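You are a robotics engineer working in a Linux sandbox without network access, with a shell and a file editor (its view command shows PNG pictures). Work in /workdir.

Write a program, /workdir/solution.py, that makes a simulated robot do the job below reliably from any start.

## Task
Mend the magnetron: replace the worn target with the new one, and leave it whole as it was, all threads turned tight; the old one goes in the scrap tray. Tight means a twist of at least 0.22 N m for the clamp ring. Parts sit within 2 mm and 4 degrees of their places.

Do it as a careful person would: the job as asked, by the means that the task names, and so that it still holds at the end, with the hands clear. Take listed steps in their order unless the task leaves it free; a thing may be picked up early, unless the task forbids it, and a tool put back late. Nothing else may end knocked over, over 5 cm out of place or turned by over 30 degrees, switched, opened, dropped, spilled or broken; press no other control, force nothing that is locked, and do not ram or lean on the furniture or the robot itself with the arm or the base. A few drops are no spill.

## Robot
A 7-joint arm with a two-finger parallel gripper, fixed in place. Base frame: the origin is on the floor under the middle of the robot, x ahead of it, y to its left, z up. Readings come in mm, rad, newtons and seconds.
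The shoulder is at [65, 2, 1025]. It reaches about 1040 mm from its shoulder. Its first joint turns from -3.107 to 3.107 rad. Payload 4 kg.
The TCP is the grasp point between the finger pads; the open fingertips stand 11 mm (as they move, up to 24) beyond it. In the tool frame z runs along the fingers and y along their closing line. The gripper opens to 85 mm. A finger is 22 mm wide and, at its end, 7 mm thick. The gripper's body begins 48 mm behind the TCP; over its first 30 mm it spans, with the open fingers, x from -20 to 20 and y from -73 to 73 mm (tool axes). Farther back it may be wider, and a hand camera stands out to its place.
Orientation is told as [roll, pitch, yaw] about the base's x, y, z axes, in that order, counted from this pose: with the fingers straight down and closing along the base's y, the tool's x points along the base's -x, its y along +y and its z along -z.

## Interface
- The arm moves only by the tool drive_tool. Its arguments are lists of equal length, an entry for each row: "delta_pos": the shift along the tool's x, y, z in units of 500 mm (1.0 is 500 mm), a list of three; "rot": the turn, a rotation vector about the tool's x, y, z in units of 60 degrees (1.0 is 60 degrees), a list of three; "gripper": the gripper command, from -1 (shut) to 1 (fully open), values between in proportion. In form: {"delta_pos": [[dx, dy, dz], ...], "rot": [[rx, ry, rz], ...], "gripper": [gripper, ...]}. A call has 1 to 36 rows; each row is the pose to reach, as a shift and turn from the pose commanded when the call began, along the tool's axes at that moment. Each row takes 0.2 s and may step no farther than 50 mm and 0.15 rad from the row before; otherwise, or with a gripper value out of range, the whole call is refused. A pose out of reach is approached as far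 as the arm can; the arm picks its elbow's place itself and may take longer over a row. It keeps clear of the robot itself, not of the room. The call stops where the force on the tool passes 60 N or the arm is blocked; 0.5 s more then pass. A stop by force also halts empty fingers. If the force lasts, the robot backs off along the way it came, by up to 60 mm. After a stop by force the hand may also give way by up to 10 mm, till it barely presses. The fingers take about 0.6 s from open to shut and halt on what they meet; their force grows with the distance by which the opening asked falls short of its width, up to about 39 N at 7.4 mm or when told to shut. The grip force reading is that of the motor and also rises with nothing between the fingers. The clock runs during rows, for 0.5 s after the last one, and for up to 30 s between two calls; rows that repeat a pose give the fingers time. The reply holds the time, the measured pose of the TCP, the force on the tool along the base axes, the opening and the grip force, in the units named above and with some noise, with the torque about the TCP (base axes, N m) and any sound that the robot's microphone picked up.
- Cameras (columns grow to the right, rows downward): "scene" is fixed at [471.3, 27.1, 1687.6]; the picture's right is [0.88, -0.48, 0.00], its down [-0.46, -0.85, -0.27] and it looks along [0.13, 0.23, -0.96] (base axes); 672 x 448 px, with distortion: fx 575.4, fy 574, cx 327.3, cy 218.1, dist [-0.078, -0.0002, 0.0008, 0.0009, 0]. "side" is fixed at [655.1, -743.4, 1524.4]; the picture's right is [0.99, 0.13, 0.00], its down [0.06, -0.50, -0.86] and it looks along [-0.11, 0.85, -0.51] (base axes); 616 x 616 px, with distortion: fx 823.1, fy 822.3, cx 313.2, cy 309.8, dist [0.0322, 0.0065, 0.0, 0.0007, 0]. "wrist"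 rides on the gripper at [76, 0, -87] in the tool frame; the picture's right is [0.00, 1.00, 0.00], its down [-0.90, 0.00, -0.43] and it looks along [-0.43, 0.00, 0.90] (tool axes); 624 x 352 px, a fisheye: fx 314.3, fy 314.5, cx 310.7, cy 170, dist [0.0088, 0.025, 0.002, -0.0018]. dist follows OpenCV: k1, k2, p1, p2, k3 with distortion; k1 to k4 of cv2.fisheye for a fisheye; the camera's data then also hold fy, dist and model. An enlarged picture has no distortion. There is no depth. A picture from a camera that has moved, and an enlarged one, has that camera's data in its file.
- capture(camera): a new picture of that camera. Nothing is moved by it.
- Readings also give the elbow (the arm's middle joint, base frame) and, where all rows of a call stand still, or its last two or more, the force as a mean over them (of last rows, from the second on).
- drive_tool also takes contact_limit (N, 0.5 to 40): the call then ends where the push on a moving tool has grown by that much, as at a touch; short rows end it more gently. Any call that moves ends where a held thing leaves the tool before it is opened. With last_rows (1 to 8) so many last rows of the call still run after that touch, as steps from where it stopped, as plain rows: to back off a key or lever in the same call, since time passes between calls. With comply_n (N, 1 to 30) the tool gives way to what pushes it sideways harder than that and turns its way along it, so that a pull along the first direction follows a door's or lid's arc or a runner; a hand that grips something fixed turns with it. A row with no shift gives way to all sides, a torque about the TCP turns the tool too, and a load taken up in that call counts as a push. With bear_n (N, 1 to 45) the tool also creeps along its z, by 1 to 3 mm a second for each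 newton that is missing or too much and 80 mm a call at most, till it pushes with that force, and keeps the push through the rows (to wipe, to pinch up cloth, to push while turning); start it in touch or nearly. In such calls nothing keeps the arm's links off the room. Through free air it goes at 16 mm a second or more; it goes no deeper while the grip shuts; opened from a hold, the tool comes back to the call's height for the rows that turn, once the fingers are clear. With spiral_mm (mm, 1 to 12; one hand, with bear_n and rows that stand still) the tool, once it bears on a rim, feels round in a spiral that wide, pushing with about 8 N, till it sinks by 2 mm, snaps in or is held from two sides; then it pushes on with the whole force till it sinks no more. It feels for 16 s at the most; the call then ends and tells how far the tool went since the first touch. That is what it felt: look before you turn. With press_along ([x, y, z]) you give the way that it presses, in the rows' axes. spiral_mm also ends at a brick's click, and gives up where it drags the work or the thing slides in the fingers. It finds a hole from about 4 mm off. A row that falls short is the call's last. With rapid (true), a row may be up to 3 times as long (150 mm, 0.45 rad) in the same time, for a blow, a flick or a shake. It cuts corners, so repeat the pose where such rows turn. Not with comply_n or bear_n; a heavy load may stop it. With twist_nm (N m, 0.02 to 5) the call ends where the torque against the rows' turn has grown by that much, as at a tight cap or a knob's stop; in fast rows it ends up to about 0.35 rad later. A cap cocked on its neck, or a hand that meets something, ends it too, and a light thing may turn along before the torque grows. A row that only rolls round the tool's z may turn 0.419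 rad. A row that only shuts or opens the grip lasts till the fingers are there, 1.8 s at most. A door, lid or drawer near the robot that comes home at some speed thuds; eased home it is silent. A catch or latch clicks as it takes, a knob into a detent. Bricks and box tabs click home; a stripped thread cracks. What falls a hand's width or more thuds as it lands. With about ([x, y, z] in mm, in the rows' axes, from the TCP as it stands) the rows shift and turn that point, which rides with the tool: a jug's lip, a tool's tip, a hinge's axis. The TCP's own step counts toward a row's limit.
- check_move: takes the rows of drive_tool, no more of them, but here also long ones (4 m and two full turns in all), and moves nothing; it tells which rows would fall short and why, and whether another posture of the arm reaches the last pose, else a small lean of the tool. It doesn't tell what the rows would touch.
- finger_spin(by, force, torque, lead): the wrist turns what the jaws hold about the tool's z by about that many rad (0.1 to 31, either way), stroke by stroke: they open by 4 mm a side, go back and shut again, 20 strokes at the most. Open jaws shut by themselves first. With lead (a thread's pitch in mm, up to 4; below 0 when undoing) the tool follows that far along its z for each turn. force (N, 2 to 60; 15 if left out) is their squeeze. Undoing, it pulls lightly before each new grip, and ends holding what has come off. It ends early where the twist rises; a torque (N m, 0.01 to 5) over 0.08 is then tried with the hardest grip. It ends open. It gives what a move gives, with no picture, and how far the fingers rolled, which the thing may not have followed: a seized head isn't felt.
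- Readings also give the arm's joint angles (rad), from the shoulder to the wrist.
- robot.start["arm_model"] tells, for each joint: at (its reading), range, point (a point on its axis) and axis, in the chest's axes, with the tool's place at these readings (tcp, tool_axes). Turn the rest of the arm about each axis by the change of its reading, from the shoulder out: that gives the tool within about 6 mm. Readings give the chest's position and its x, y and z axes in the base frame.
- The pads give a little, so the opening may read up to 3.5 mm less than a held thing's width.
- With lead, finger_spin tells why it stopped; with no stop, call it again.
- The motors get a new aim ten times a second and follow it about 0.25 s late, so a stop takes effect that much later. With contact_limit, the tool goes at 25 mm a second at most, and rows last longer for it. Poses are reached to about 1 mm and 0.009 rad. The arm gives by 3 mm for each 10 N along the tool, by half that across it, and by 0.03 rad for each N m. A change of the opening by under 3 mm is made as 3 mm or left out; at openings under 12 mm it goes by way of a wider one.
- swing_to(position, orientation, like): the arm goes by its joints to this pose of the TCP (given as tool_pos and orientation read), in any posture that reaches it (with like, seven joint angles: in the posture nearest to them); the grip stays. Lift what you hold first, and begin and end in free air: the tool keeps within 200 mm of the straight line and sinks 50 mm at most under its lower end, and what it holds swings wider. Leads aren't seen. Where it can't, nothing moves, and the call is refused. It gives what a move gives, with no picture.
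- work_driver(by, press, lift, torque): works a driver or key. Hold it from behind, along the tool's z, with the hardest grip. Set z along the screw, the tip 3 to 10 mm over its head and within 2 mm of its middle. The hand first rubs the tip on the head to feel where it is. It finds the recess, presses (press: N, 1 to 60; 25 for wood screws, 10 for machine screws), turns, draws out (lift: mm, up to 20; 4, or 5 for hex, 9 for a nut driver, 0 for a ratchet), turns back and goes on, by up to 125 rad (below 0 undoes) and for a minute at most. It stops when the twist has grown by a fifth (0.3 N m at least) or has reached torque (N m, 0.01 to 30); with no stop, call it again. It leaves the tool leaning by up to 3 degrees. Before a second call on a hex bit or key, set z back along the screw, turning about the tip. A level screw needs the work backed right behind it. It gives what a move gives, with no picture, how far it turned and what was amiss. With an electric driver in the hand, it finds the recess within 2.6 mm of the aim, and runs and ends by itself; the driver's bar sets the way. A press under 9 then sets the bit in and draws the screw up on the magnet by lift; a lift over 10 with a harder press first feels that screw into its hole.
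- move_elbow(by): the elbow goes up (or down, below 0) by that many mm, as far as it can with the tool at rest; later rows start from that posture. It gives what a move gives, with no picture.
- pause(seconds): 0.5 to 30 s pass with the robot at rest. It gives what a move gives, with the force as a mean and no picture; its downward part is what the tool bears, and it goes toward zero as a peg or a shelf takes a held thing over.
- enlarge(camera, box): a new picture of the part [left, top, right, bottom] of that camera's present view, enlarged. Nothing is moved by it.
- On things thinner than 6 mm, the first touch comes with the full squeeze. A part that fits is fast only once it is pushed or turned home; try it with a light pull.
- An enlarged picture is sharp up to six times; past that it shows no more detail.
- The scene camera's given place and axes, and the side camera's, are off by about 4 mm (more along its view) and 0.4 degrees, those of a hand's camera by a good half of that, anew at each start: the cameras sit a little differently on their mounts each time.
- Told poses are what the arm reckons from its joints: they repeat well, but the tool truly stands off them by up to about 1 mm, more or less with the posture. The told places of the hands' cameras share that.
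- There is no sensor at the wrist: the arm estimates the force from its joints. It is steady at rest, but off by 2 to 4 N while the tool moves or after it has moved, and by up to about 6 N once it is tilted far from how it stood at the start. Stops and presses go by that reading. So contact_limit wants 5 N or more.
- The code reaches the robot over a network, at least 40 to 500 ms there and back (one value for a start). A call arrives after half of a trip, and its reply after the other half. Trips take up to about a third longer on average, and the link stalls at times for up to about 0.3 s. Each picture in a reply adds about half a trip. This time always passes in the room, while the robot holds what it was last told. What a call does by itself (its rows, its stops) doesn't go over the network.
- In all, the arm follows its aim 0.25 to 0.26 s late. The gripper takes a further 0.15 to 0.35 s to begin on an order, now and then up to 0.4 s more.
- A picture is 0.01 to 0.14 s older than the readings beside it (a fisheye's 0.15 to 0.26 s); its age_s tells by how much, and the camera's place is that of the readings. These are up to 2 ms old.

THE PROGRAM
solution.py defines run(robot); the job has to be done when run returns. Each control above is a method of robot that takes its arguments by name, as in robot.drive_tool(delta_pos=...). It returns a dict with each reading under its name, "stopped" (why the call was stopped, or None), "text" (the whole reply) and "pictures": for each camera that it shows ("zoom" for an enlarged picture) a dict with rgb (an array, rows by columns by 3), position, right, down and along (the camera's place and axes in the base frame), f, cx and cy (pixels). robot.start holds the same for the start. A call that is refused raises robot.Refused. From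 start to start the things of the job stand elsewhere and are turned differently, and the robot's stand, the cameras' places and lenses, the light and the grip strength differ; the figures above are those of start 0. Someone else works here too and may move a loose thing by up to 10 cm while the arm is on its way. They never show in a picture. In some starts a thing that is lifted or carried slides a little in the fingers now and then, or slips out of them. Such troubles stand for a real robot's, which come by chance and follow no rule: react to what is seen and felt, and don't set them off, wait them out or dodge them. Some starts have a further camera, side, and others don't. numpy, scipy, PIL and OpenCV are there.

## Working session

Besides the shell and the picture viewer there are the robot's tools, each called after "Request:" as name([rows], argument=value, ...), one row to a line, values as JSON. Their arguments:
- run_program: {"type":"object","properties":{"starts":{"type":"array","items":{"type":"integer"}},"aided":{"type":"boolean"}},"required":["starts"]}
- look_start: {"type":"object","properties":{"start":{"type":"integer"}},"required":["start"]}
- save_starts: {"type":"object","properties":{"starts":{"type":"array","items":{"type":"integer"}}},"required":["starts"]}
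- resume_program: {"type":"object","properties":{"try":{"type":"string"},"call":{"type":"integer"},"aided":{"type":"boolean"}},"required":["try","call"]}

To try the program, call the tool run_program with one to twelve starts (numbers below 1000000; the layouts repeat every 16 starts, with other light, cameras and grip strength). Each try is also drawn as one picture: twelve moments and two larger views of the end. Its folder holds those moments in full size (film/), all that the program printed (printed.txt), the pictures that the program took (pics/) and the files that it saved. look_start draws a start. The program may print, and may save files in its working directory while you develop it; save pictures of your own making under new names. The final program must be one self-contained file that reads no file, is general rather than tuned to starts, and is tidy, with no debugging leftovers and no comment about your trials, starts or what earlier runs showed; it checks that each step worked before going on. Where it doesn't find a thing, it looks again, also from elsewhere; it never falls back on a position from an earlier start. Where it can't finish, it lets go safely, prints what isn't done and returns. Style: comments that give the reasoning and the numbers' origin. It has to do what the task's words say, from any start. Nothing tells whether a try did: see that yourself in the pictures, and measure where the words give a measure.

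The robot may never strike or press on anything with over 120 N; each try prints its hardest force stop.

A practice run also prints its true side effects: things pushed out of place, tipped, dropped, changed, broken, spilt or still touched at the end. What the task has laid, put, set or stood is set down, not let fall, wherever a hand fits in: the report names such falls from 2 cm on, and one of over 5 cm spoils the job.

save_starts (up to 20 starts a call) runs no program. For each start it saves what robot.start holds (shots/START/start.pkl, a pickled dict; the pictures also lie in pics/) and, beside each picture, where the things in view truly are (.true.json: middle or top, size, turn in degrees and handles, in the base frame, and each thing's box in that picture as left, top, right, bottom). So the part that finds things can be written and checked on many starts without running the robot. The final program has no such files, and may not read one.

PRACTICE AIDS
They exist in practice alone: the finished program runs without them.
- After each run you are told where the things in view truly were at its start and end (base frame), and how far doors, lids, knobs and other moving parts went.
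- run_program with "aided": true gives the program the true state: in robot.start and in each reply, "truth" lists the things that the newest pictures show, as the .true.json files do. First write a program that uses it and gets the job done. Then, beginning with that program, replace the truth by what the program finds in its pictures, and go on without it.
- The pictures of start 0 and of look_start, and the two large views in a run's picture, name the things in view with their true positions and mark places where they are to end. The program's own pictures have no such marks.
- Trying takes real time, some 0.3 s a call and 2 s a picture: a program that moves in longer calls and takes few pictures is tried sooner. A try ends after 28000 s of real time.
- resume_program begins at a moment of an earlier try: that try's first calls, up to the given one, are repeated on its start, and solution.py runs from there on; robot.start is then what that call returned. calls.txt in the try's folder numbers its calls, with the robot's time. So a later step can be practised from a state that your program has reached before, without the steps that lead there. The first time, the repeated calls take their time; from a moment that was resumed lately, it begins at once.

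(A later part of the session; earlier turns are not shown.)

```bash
        self.cameras.wood[camera] = np.median(np.concatenate([tint(rgb[seen & ring]) for rgb, seen in shown]), 0)
        for view in views:
            view.wood = self.cameras.wood[camera]

    def calibrate(self):
        """The hand camera's mount from four sides of the magnetron, and then the bench's height by a touch."""
        arm, cameras, shots, wide = self.arm, self.cameras, [], []
        for yaw in (-5.5, -3.9, -2.35, -0.8):
            self.hover(self.base, yaw, LOOK_HEIGHT + 5)
            shots.append((cameras.close(self.base + UP * 80, 60), arm.axes))
            wide.append(cameras.wide())
        base, shift, twist = fit_mount(WHOLE, self.base, shots)
        if fit(WHOLE, base, UP, [view for view, _ in shots], 0.2, UPRIGHT)[2] < SURE:
            raise Stuck("the magnetron doesn't look as it should")
        self.bench.update(wide, self.known())
        self.hover(base, SIDES[0], LOOK_HEIGHT + 5)
        arm.fingers(0)
        top = base + UP * (WHOLE.height + fingertip(0))
        if not arm.feel(top - UP * 8, force=6, step=2):
            raise Stuck("I don't feel the cover's knob where I see it")
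        higher = arm.pos[2] - top[2]
        arm.line(top + UP * 25)
        cameras.shift, cameras.twist = shift - UP * higher, twist       # the tool's z points down
        return base + UP * higher

    def set_base(self, base):
        self.base = base
        if self.bench is None:
            self.bench = Bench(base)
        self.bench.move_to(base)
        for part in self.parts[:4]:
            part.foot, part.axis = self.seat(part), UP

    def survey(self):
        arm, cameras = self.arm, self.cameras
        base, wide = self.find_magnetron()
        self.set_base(base)
        self.measure_wood("wrist", wide)
        self.bench.update(wide, self.known())
        self.set_base(self.calibrate())
        self.bench.find_plate()
        # The arm rests on the side on which the scene camera isn't.
        bearing = arm.bearing(self.base)
        side = np.sign(np.sin(bearing - arm.bearing(cameras.scene_eye))) or 1
        self.rest = self.beside(bearing + 0.9 * side)
        self.stand_back()
        view = cameras.scene()
        cameras.scene_shift = self.base - fit(WHOLE, self.base, UP, [view], 2.5, UPRIGHT + np.diag([0, 0, 1e5, 0, 0, 0]))[0]
        self.first_scene = cameras.scene()
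        self.measure_wood("scene", [self.first_scene])

    # -- Loose parts

    def judge(self, part, foot, axis, found, views):
        """How sure it is that the part lies so: its edges have to be there, its colours, and room for it."""
        points, known = foot + part.solid.surface(axis, 24), self.known(part)
        if points[:, 2].min() < self.base[2] - 3.5:
            return 0.0
        if any(solid.contains(points + 2.5 * UP - at, its_axis).mean() > 0.15 for solid, at, its_axis in known):
            return 0.0
        usual, own = [], []
        for view in views:
            shown = points[part.solid.in_sight(points - foot, axis, view.eye - foot)]
            for solid, at, its_axis in known:
                shown = shown[solid.in_sight(shown - at, its_axis, view.eye - at)]
            if len(shown) > 20:
                rgb, seen = view.colours(shown[None])
                usual.append(looks_like(part.colours, rgb, view.wood)[seen])
                own.append(looks_like(part.own, rgb, view.wood)[seen])
        usual, own = (np.concatenate(shares + [[0]]).mean() for shares in (usual, own))
        return found if usual > 0.7 and own > 0.1 else 0.0

    def pin_down(self, part, guesses, views, slack=2.5, hold=np.zeros((6, 6))):
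        """Fits the part from each guess, and takes the best pose if that is beyond doubt."""
        fits = [fit(part.solid, foot, axis, views, slack, hold, self.known(part)) for foot, axis in guesses]
        sure = [self.judge(part, *result, views) for result in fits]
        if not sure or max(sure) < SURE:
            return False
        part.foot, part.axis, _ = fits[np.argmax(sure)]
        return True

    def trials(self, part, spot, most):
        """Poses near a spot that lean by up to so much: on the bench or on something low, and on the magnetron."""
        layers = [(spot, 46, 0)]
        if np.linalg.norm((spot - self.base)[:2]) < 75:
            layers += [(self.base, 30, low) for low in range(25, part.seat + 50, 25)]
        for middle, half, low in layers:
            places = plan_grid(np.array([*middle[:2], self.base[2]]), half).reshape(-1, 1, 3)
            places = (places + UP * np.arange(low, low + 25, 2)[:, None]).reshape(-1, 3)
            yield [(axis, places - [*axis[:2] * part.solid.height / 2, part.solid.lowest(axis)])
                   for axis in directions(most, 0.25)]

    def examine(self, part, spot):
        """Looks at a spot from two sides for the part: where it should be, then upright, then in any pose."""
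        close, wide, guesses = [], [], [(part.foot, part.axis)] if part.foot is not None else []
        for yaw in sorted(SIDES, key=lambda side: abs(side + np.pi + self.arm.joints[6])):
            self.hover(spot, yaw)
            close.append(self.cameras.close(spot, 75))
            wide.append(self.cameras.wide())
        found = bool(guesses) and np.linalg.norm(part.middle - spot) < 10 and self.pin_down(part, guesses, close)
        for most in (0.5, np.pi):
            if not found:
                found = self.pin_down(part, [pose for trials in self.trials(part, spot, most)
                                             for pose in search(part.solid, close, trials, self.known(part))], close)
        self.bench.update(wide, self.known(None if found else part))
        return found

    def sightings(self, part, near):
        """Spots where the part may lie, the likeliest first: what has its colour, or has changed since the start."""
        bench, known = self.bench, self.known(part)
        self.stand_back()
        views = [self.cameras.scene()]
        for yaw in SIDES:
            self.hover(self.base, yaw, 270)
            views.append(self.cameras.wide())
        bench.update(views[1:], known)
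        shown = [bench.shown(view, part.solid.height / 2, known[1:]) for view in views]
        weight = sum(seen * np.maximum(looks_like(part.own, rgb, view.wood), 0.6 * looks_like("glare", rgb, view.wood))
                     for view, (rgb, seen) in zip(views, shown)) / np.maximum(sum(seen for _, seen in shown), 1)
        (now, seen), (then, seen_then) = shown[0], bench.shown(self.first_scene, part.solid.height / 2, [])
        change = np.log(now + 8.0) - np.log(then + 8.0)
        change = np.abs(change - np.median(change[seen & seen_then], 0)).max(-1)
        weight = weight + 0.7 * ((change > 0.12) & seen & seen_then & (bench.out > 30))
        score = blobs(weight, part.solid.radius) - np.linalg.norm(bench.grid - near, axis=-1) / 1000
        # Pictures on a leaflet have no wood near them.
        score[(ndimage.distance_transform_edt(~bench.wood & (bench.beyond_tray(bench.grid) > 0)) * CELL > 45)
              & (bench.out > 90)] -= 0.5
        return [bench.grid[cell] + UP * part.solid.height / 2 for cell in peaks(score, -0.25, 70)]

    def locate(self, part):
        """Where it was last, and if it isn't there, all over the bench."""
        near = self.base if part.foot is None else part.middle
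        if part.foot is not None and self.examine(part, near):
            return
        part.foot = None
        for spot in self.sightings(part, near)[:6] + [self.base + UP * 60]:
            try:
                if self.examine(part, spot):
                    return
            except Trouble:
                continue
        raise Trouble(f"I can't find the {part.name}")


E
cat > src/g_job.py <<'E'
# ---------------------------------------------------------------------------------------------
# Taking and setting down
# ---------------------------------------------------------------------------------------------

SPINS = [turn(UP * a) for a in np.radians(np.arange(0, 360, 15))]
SPARE = 13      # the fingers open so much wider than a part


def pitched(pitch):
    """The tool's axes, leant about its closing line so that the camera goes up."""
    return turn([0, pitch, 0]) @ DOWN


def straight_grips(part):
    """Grips from above, in the part's frame (closing along y): cost, the TCP, the tool's axes, the width and the
    tilt at which the part can be set down. The fingers' lowest corner keeps its height however they lean."""
    for pitch in np.radians([0, 8, -8, 16, -16, 24, -24, 32, -32]):
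        axes = pitched(pitch)
        tips = UP * (part.tips + 11 * abs(np.sin(pitch)))
        yield 25 * abs(pitch), tips - axes[:, 2] * fingertip(part.width), axes, part.width, 0.0


def turning_grips(part):
    """Grips on the widest wall from any side, for a part that lies. The hand can only lean so far, so the part is
    set down at the least tilt that leaves the hand clear of the bench, and falls on its foot; or else on its side."""
    solid = part.solid
    wall = solid.section[solid.section[:, 0] > solid.radius - 0.6, 1]
    line, width = UP * np.linspace(wall.min(), wall.max(), 21)[:, None], 2 * solid.radius
    tip, hand = fingertip(width), np.concatenate([hand_points(width), hand_points(width + SPARE)])
    tilts = [sign * t for t in [*np.arange(0, part.topples - 0.08, np.pi / 36), np.pi / 2] for sign in (1, -1)]
    for pitch, at, aside, depth in itertools.product(np.radians(np.arange(-175, 181, 5)), line[4:20:6], (0, 8, -8), (2, 5, 12)):
        axes = pitched(pitch)
        pos = at - axes @ [aside, 0, tip - depth]
        on_pad = (line - pos) @ axes
        hold = np.ptp(wall) * np.mean((abs(on_pad[:, 0]) < 10.5) & (on_pad[:, 2] < tip - 0.5) & (on_pad[:, 2] > tip - 35))
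        if hold > min(0.6 * np.ptp(wall), 12):
            points = (pos + hand @ axes.T)[:, ::2]
            tilt = next((t for t in tilts if abs(pitch + t) < 1.1
                         and (points @ [-np.sin(t), np.cos(t)]).min() > solid.lowest(np.array([np.sin(t), 0, np.cos(t)])) + 1.5), None)
            if tilt is not None:
                yield 25 * abs(tilt) + 15 * (1 - hold / np.ptp(wall)) + 20 * (abs(tilt) > part.topples), pos, axes, width, tilt


class Handling(Workplace):

    def ranked(self, poses, gaps, lifted=None):
        """Poses (cost, TCP, axes, ...) that leave the hand 2 mm of room, with the best first; 9 mm are better, and so
        are little lean and little roll."""
        tight, roomy = self.clearance(2, lifted), self.clearance(9, lifted)
        hands, kept = {}, []
        for cost, pos, axes, *more in poses:
            lean = angle(axes[:, 2], -UP)
            if lean < 1.1 and self.arm.reaches(pos, axes):
                key = gaps(*more)
                if key not in hands:
                    hands[key] = np.concatenate([hand_points(gap) for gap in key])
                points = pos + hands[key] @ axes.T
                if tight.lack(points) < -0.8:
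                    last = (self.arm.bearing(pos) - np.arctan2(-axes[0, 1], axes[1, 1])) % (2 * np.pi) - np.pi
                    cost += 14 * lean + min(max(roomy.lack(points), 0), 12) + 0.5 * abs(last + self.arm.joints[6])
                    kept.append((cost + 20 * max(abs(last) - 2.3, 0), pos, axes, *more))
        return [entry[1:] for entry in sorted(kept, key=lambda entry: entry[0])]

    def grip_poses(self, part, grips):
        frame = turn(swing_between(UP, part.axis)) if part.axis[2] > -0.99 else np.column_stack([*across(part.axis), part.axis])
        # On a tilted part, two of the spins lay the closing line level.
        level = frame.T @ unit(np.cross(UP, part.axis) + 1e-6)
        frame = frame @ turn(UP * np.arctan2(-level[0], level[1]))
        poses = [(cost, part.foot + spin @ pos, spin @ axes, width, tilt) for cost, pos, axes, width, tilt in grips
                 for spin in (frame @ s for s in SPINS) if spin[2] @ axes[:, 2] < -0.45]
        return self.ranked(poses, lambda width, tilt: (width, width + SPARE), part)

    def reach_round(self, part):
        """Puts the open fingers round a part; gives the width there, and the tilt to set it down at, or None if the
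        grip is one to fit it with."""
        arm, clearance = self.arm, self.clearance()
        poses = self.grip_poses(part, straight_grips(part))
        straight = any(self.route(*pose[:2], clearance) for pose in poses[:60])
        pos, axes, width, tilt = self.travel(poses if straight else self.grip_poses(part, turning_grips(part)), clearance)
        arm.fingers(width + SPARE)
        # The way in runs along the pads, and begins with the fingers 12 mm over the part.
        way = unit(UP - axes[:, 1] * axes[2, 1])
        top = (part.foot + part.solid.surface(part.axis))[:, 2].max()
        start = pos + way * (top + 12 - (pos + hand_points(width + SPARE) @ axes.T)[:, 2].min()) / way[2]
        arm.line([*start[:2], max(start[2], arm.aim[0][2])])
        self.lower(start)
        arm.settle(start, axes)
        # A last look, in case it has been moved meanwhile. One view tells depth and tilt less well than two did.
        seen, seated = part.foot, self.on_seat(part, part.play)
        if not self.pin_down(part, [(part.foot, part.axis)], [self.cameras.close(part.middle, 50)], 1.5,
                             np.diag([0, 0, 300, 1e5, 1e5, 1e5])) or np.linalg.norm(part.foot - seen) > 3:
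            raise Trouble(f"the {part.name} isn't where it was")
        if seated:
            part.foot = seen
        pos = pos + part.foot - seen
        self.lower(pos + way)
        arm.settle(pos, axes)
        return width, None if straight else tilt

    def take_hold(self, part, width):
        arm = self.arm
        foot, axis = arm.axes.T @ (part.foot - arm.pos), arm.axes.T @ part.axis
        arm.grip(width)
        self.held, self.in_hand = part, (foot * [1, 0, 1], unit(axis * [1, 0, 1]))      # the pads centre it

    def pull_out(self, by=14):
        """Slowly, for the push fits; the arm gives by 3 mm for each 10 N."""
        self.arm.line(self.arm.aim[0] + UP * by, step=3)

    def held_pose(self):
        return self.arm.pos + self.arm.axes @ self.in_hand[0], self.arm.axes @ self.in_hand[1]

    def look_in_hand(self):
        """The part may have slid or swung between the pads."""
        arm, part = self.arm, self.held
        foot, axis = self.held_pose()
        view = self.cameras.close(foot + axis * part.solid.height / 2 - 5 * UP, 52)
        best = fit(part.solid, foot, axis, [view], 1.5)
        if best[2] < 0.58 or np.linalg.norm(best[0] - foot) > 2:
            middle, (x, y, z) = foot + axis * part.solid.height / 2, arm.axes.T
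            places = np.array([middle + a * x + b * z for a in range(-10, 11) for b in range(-6, 22)])
            axes = [turn(y * swing) @ axis for swing in np.arange(-0.6, 0.61, 0.1)]
            guesses = search(part.solid, [view], [(a, places - a * part.solid.height / 2) for a in axes], count=3)
            best = max([best] + [fit(part.solid, *guess, [view], 1.5) for guess in guesses], key=lambda result: result[2])
        if best[2] > SURE:
            self.in_hand = arm.axes.T @ (best[0] - arm.pos), arm.axes.T @ best[1]

    def let_go(self):
        """Opens the fingers and takes them straight out, along the pads."""
        arm, part = self.arm, self.held
        part.foot, part.axis = self.held_pose()
        self.held = None
        arm.fingers(arm.gap + SPARE)
        way = unit(UP - arm.axes[:, 1] * arm.axes[2, 1])
        arm.line(arm.aim[0] + way * (part.solid.height + 15))

    def carry(self, middle, floor, tilts, keep_yaw=False):
        """Takes the held part over a spot, to go down there till its lowest point is at the floor's height. tilts are
        pairs of a cost and a tilt about the closing line."""
        arm, part = self.arm, self.held
        foot, axis = self.in_hand
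        poses, pitch = [], np.arctan2(-axis[0], -axis[2])
        for (cost, tilt), spin in itertools.product(tilts, SPINS):
            axes = spin @ pitched(pitch + tilt)
            axes = turn(swing_between(axes @ axis, spin @ [np.sin(tilt), 0, np.cos(tilt)])) @ axes
            up = axes @ axis
            poses.append((cost, np.array([*(middle - up * part.solid.height / 2)[:2], floor - part.solid.lowest(up)]) - axes @ foot, axes))
        # The fingers come down to within a mm of the post, which the map is too coarse to tell.
        poses = [(cost, pos + UP * 3, axes) for cost, pos, axes in poses]
        pos, axes = self.travel(self.ranked(poses, lambda: (arm.gap, arm.gap + SPARE)), self.clearance())
        return pos - UP * 3, axes

    def set_down(self, find_spot, tilts):
        """find_spot gives the point to set the held part on. It is asked again after a look from over that point."""
        arm, spot = self.arm, find_spot(None)
        for _ in range(4):
            pos, _ = self.carry(spot, spot[2], tilts)
            self.bench.update([self.wide_with_load()], self.known())
            spot, before = find_spot(spot), spot
            if np.linalg.norm(spot - before) < 8:
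                break
        self.look_in_hand()
        foot, axis = self.held_pose()
        drop = foot[2] + self.held.solid.lowest(axis) - spot[2]
        touch = arm.aim[0] - UP * drop
        if drop > 45:
            arm.line(touch + UP * 30, step=15)
        if not arm.feel(touch - UP * 8):
            raise Trouble("I feel nothing under it")
        self.let_go()

    def wide_with_load(self):
        view, (foot, axis) = self.cameras.wide(), self.held_pose()
        for wall in self.held.solid.wall_points(axis):
            view.outline(foot + 1.1 * wall, view.hidden)
        return view

    def free_spot(self, chosen=None):
        """Bare wood near the magnetron. The open fingers need 50 mm from a part's middle, their links 25 mm more."""
        bench, out = self.bench, np.linalg.norm((self.bench.grid - self.arm.shoulder)[..., :2], axis=-1)
        heights = bench.heights(self.known())
        room = ndimage.distance_transform_edt(heights < self.base[2] + 4) * CELL
        for part in self.parts:
            if part.foot is not None and part is not self.held:
                room = np.minimum(room, np.linalg.norm((bench.grid - part.middle)[..., :2], axis=-1) - 45)
        if chosen is not None and room[bench.cells(chosen)] > 45:
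            return chosen
        cost = np.where((out > 300) & (out < 660) & (room > 36), bench.out + 4 * np.maximum(62 - room, 0), np.inf)
        if np.isinf(cost.min()):
            raise Trouble("I see no room on the bench")
        return bench.grid[np.unravel_index(cost.argmin(), cost.shape)]

    def tray_spot(self, chosen=None):
        if self.bench.tray is None:
            raise Trouble("the scrap tray isn't where it was")
        return self.bench.tray[0]


# ---------------------------------------------------------------------------------------------
# The job
# ---------------------------------------------------------------------------------------------

PITCH = 1 / (2 * np.pi)     # of the ring's thread, in mm for each rad; it is on by three turns
QUARTER = STROKE / 2
GOES = 8                    # at each step


class Repair(Handling):

    def persist(self, part, go):
        """Looks for the part and has a go at it, till that says that the step is done."""
        for _ in range(GOES):
            try:
                self.locate(part)
                if go(part):
                    return
            except Trouble as trouble:
                print(f"{part.name}: {trouble}")
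                self.recover(trouble)
        raise Stuck(f"the {part.name} isn't where it should be")

    def recover(self, trouble):
        """Empties the hand and takes it clear."""
        arm, part = self.arm, self.held
        if part and not isinstance(trouble, Slipped):
            try:
                return self.set_down(self.free_spot, [(0, 0.0), (30, 0.3), (30, -0.3), (60, np.pi / 2), (60, -np.pi / 2), (60, np.pi)])
            except Slipped:
                pass
            except Trouble:
                arm.feel(np.array([*arm.aim[0][:2], self.base[2]]))
        if self.held:
            # It is likeliest to be right under the hand, once it has come to rest.
            self.held, part.put = None, False
            part.foot = np.array([*self.held_pose()[0][:2], self.base[2]])
            if np.linalg.norm(part.foot - self.base) < 12:
                part.foot = self.seat(part)
            part.axis = UP
            arm.fingers(part.width + SPARE)
            arm.take(arm.robot.pause(seconds=2))
        elif arm.opening == 0:
            arm.fingers(arm.gap + SPARE)
        arm.line(arm.aim[0] + UP * np.clip(self.base[2] + LOOK_HEIGHT - arm.pos[2], 0, 40))

    def pick(self, part):
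        """Says whether the part is now held so that it can be fitted. Else it has been stood up, to be taken anew."""
        width, tilt = self.reach_round(part)
        part.put = False
        self.take_hold(part, width)
        self.pull_out()
        if tilt is not None and part is not self.parts[3]:
            self.set_down(self.free_spot, [(0, tilt), (30, 0.9 * tilt), (40, 1.1 * tilt)])
            return False
        return True

    # -- Taking apart

    def park(self, part):
        if part.put and np.linalg.norm((part.foot - self.base)[:2]) > 80:
            return True
        if part is self.parts[2] and self.on_seat(part, part.play):
            self.unscrew(part)
        elif not self.pick(part):
            return False
        self.set_down(self.free_spot, [(0, 0.0)])
        part.put = True
        return False

    def scrap(self, part):
        if self.bench.tray is None:
            self.find_tray()
        if part.put and self.bench.beyond_tray(part.middle) < -12 and part.middle[2] < self.base[2] + TRAY_RIM:
            return True
        self.pick(part)
        # Any way up will do, and the hand may lean to reach the tray.
        flat = 0 if self.held_pose()[1][2] > 0 else np.pi
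        self.set_down(self.tray_spot, [(20 * abs(t), flat + t) for t in np.radians([0, 10, -10, 20, -20, 30, -30, 50, -50, 70, -70])])
        part.put = True
        return False

    def find_tray(self):
        self.stand_back()
        self.bench.find_tray([self.cameras.scene()], self.known())
        for yaw in (*SIDES, -np.pi, -0.7):
            if self.bench.tray is None:
                self.hover(self.base, yaw, 270)
                self.bench.update([self.cameras.wide()], self.known())
        self.tray_spot()

    def straddle(self, part, joint, gap, tips):
        """Puts the fingers, so far open and so far down the part, on the magnetron's axis."""
        arm = self.arm
        self.hover(self.base, joint_yaw(joint))
        arm.fingers(gap)
        pos = np.array([*self.base[:2], part.foot[2] + tips + fingertip(min(gap, part.width))])
        axes = arm.aim[1]
        self.lower(pos + UP * 2)
        arm.settle(pos, axes)

    def unscrew(self, ring):
        """Turns the ring under a steady pull of about 10 N, which takes it off as the thread runs out."""
        arm = self.arm
        self.straddle(ring, -STROKE, ring.width + SPARE, ring.tips)
        for _ in range(7):      # three turns take four strokes
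            self.take_hold(ring, ring.width)
            arm.line(arm.aim[0] + UP * 3.5)
            for _ in range(4):
                arm.roll(-QUARTER, 0.2, -QUARTER * PITCH, twist_nm=1.3)
                if arm.aim[0][2] - arm.pos[2] < 1.3:
                    ring.put = False
                    return self.pull_out()
            arm.line(arm.aim[0] - UP * 3.5)
            ring.foot, self.held = self.held_pose()[0], None
            arm.fingers(ring.width + SPARE)
            arm.roll_to(-STROKE)
        raise Trouble("it doesn't come off its thread")

    # -- Putting together

    def insert(self, part):
        arm, seat = self.arm, self.seat(part)
        self.carry(seat, seat[2], [(0, 0.0)])
        self.look_in_hand()
        foot, axis = self.in_hand
        axes = turn(swing_between(arm.aim[1] @ axis, UP)) @ arm.aim[1]
        home = seat - axes @ foot
        arm.settle(np.array([*home[:2], arm.aim[0][2]]), axes)
        arm.feel(arm.aim[0] - UP * (arm.pos[2] - home[2] + 5), step=3)
        if arm.pos[2] - home[2] > part.play - 0.5:
            arm.bear(8, 10, spiral_mm=3)
        self.let_go()

    def press(self, part):
        """The fingertips bear on the part's top face. A push fit takes up to 45 N, more than a grip would hold."""
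        arm, face = self.arm, part.solid.section[part.solid.section[:, 0] > part.solid.radius - 0.6, 1].max()
        gap = 2 * part.solid.radius - 19
        self.straddle(part, 0.0, gap, face + 6)
        arm.heard = ""
        if not arm.feel(arm.aim[0] - UP * 12):
            raise Trouble("I don't feel it")
        for force in (20, 45):
            if "snap" not in arm.heard:
                arm.bear(force, 10)
        arm.line(arm.aim[0] + UP * 20)
        return True

    def tighten(self, ring):
        arm, turned, drag = self.arm, 0.0, []
        self.straddle(ring, STROKE, ring.width + SPARE, ring.tips)
        for _ in range(7):
            arm.grip(ring.width)
            arm.line(arm.aim[0] - UP * 2)       # about 5 N, so that the thread takes
            while arm.joints[6] > 0.2 - STROKE:
                before, by = arm.joints[6], min(QUARTER, arm.joints[6] + STROKE)
                stopped = arm.roll(by, 0.13, by * PITCH, twist_nm=0.38)
                turned += before - arm.joints[6]
                if not stopped:
                    drag.append(arm.readings["torque"][2])
                    continue
                # On its seat the twist grows by 0.07 N m for each degree; the fingers slip at about 1 N m.
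                twists = []
                for _ in range(7):
                    arm.roll(0.035, 0.04)
                    twists.append(arm.readings["torque"][2] - np.median(drag or [0]))
                    if len(twists) > 2 and min(twists[-2:]) > 0.5:
                        print(f"{ring.name}: tight after {turned / (2 * np.pi):.1f} turns, at {twists[-1]:.2f} N m")
                        arm.fingers(ring.width + SPARE)
                        arm.line(arm.aim[0] + UP * 35)
                        return True
            arm.line(arm.aim[0] + UP * 2)
            arm.fingers(ring.width + SPARE)
            arm.roll_to(STROKE)
        arm.line(arm.aim[0] + UP * 35)
        return False

    def refit(self, part, fasten):
        if self.on_seat(part, 2) and (part.fast or fasten is None):
            return True
        if fasten and self.on_seat(part, part.play) and not part.fast:
            part.fast = fasten(part)
            part.foot, part.axis = self.seat(part), UP
            return False
        if part is self.parts[2] and part.fast and self.on_seat(part, part.play):
            self.unscrew(part)
        elif not self.pick(part):
            return False
        part.fast = False
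        self.insert(part)
        return False

    def steps(self):
        cover, shield, ring, worn, new = self.parts
        return [("find the magnetron", self.survey),
                ("find the new target", lambda: self.persist(new, bool)),
                ("take the dust cover off", lambda: self.persist(cover, self.park)),
                ("take the shield off", lambda: self.persist(shield, self.park)),
                ("unscrew the clamp ring", lambda: self.persist(ring, self.park)),
                ("put the worn target in the scrap tray", lambda: self.persist(worn, self.scrap)),
                ("fit the new target", lambda: self.persist(new, lambda part: self.refit(part, None))),
                ("screw the clamp ring tight", lambda: self.persist(ring, lambda part: self.refit(part, self.tighten))),
                ("press the shield on", lambda: self.persist(shield, lambda part: self.refit(part, self.press))),
                ("press the dust cover on", lambda: self.persist(cover, lambda part: self.refit(part, self.press)))]


def joint_yaw(joint):
    """The yaw from the arm's bearing at which the last joint reads so."""
    return -np.pi - joint


def run(robot):
    repair = Repair(robot)
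    steps = repair.steps()
    try:
        while steps:
            steps[0][1]()
            print("done:", steps.pop(0)[0])
    except (Stuck, Trouble, robot.Refused) as reason:
        print(f"I have to stop, as {reason}. Not done: " + "; ".join(name for name, _ in steps))
E
grep -n "joint angles" runs/015_start0/printed.txt | head -3; python3 - <<'E'
import pickle,numpy as np
for st in (0,1,2,5,9):
    S=pickle.load(open(f'/workdir/shots/{st}/start.pkl','rb')); p=S['tool_pos']; print(np.round(np.arctan2(p[1],p[0]-60),2),S['orientation'],S['joint angles'])
E
```

```text
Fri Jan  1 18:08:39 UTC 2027
9:joint angles: [-0.421, 0.489, -0.967, 2.002, 0.511, 0.915, 2.457]
13:dict_keys(['stopped', 'text', 'clock', 'tool_pos', 'orientation', 'force', 'torque', 'finger_gap', 'finger_force', 'joint angles', 'elbow', 'chest position', 'chest axes', 'pictures'])
34:joint angles: [-0.398, 1.749, -2.016, 2.129, 1.487, 2.04, 3.06]
0.11 [0.0, 0.0, 0.002] [1.861, -0.368, 1.309, 1.628, 0.356, 1.611, 2.587]
0.22 [-0.001, 0.0, 0.002] [-0.564, 0.443, -1.18, 1.527, 0.412, 1.447, 2.51]
0.54 [0.0, 0.0, 0.0] [0.3, 0.476, -0.393, 1.279, 0.18, 1.419, 2.463]
0.2 [0.0, -0.002, 0.002] [-0.595, 0.452, -1.194, 1.538, 0.422, 1.44, 2.522]
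1.46 [0.001, 0.0, 0.0] [1.405, 0.236, -0.068, 1.459, 0.016, 1.445, 1.669]
```

```bash
cd /workdir && ls -la . src dev && wc -l src/*.py
```

```text
.:
total 52
drwxr-xr-x  9 agent agent 4096 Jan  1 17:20 .
drwxr-xr-x 22 root  root  4096 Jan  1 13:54 ..
drwxr-xr-x  2 agent agent 4096 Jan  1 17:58 dev
drwxr-xr-x  2 agent agent 4096 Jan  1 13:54 pics
drwxr-xr-x 21 agent agent 4096 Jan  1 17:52 runs
drwxr-xr-x 18 agent agent 4096 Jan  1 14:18 shots
-rw-r--r--  1 agent agent 6962 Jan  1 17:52 solution.py
drwxr-xr-x  2 agent agent 4096 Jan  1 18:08 src
drwxr-xr-x  3 agent agent 4096 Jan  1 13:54 start0
drwxr-xr-x  4 agent agent 4096 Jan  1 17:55 tmp
-rw-r--r--  1 agent agent  650 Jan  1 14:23 tools.py

dev:
total 112
drwxr-xr-x 2 agent agent 4096 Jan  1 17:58 .
drwxr-xr-x 9 agent agent 4096 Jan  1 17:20 ..
-rw-r--r-- 1 agent agent 1370 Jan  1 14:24 e1.py
-rw-r--r-- 1 agent agent 1169 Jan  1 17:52 e10.py
-rw-r--r-- 1 agent agent  344 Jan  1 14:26 e2.py
-rw-r--r-- 1 agent agent  413 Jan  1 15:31 e3.py
-rw-r--r-- 1 agent agent  795 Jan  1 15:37 e4.py
-rw-r--r-- 1 agent agent 2237 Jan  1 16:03 e5.py
-rw-r--r-- 1 agent agent 1404 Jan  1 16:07 e6.py
-rw-r--r-- 1 agent agent  813 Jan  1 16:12 e7.py
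-rw-r--r-- 1 agent agent 7297 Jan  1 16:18 e8.py
-rw-r--r-- 1 agent agent 4921 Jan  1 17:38 e9.py
-rw-r--r-- 1 agent agent 3224 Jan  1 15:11 lib0.py
-rw-r--r-- 1 agent agent 2566 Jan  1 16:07 lib1.py
-rw-r--r-- 1 agent agent  539 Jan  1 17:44 m1.py
-rw-r--r-- 1 agent agent  889 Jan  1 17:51 m2.py
-rw-r--r-- 1 agent agent 2410 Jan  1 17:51 m3.py
-rw-r--r-- 1 agent agent  611 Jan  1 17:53 m4.py
-rw-r--r-- 1 agent agent  387 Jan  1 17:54 m5.py
-rw-r--r-- 1 agent agent 1672 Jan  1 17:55 m6.py
-rw-r--r-- 1 agent agent 1147 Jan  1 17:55 m7.py
-rw-r--r-- 1 agent agent  878 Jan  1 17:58 m8.py
-rw-r--r-- 1 agent agent 1734 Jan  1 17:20 p1.py
-rw-r--r-- 1 agent agent 3027 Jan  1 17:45 p2.py
-rw-r--r-- 1 agent agent 1570 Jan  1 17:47 p3.py
-rw-r--r-- 1 agent agent  935 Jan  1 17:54 vt.py

src:
total 100
drwxr-xr-x 2 agent agent  4096 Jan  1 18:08 .
drwxr-xr-x 9 agent agent  4096 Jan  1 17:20 ..
-rw-r--r-- 1 agent agent  1141 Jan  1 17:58 a_head.py
-rw-r--r-- 1 agent agent 17351 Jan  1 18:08 b_fit.py
-rw-r--r-- 1 agent agent  5066 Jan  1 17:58 c_parts.py
-rw-r--r-- 1 agent agent 11053 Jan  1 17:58 d_arm.py
-rw-r--r-- 1 agent agent  6162 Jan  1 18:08 e_bench.py
-rw-r--r-- 1 agent agent 15885 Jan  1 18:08 f_find.py
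-rw-r--r-- 1 agent agent 20748 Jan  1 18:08 g_job.py
   33 src/a_head.py
  330 src/b_fit.py
   84 src/c_parts.py
  213 src/d_arm.py
  121 src/e_bench.py
  303 src/f_find.py
  418 src/g_job.py
 1502 total
```

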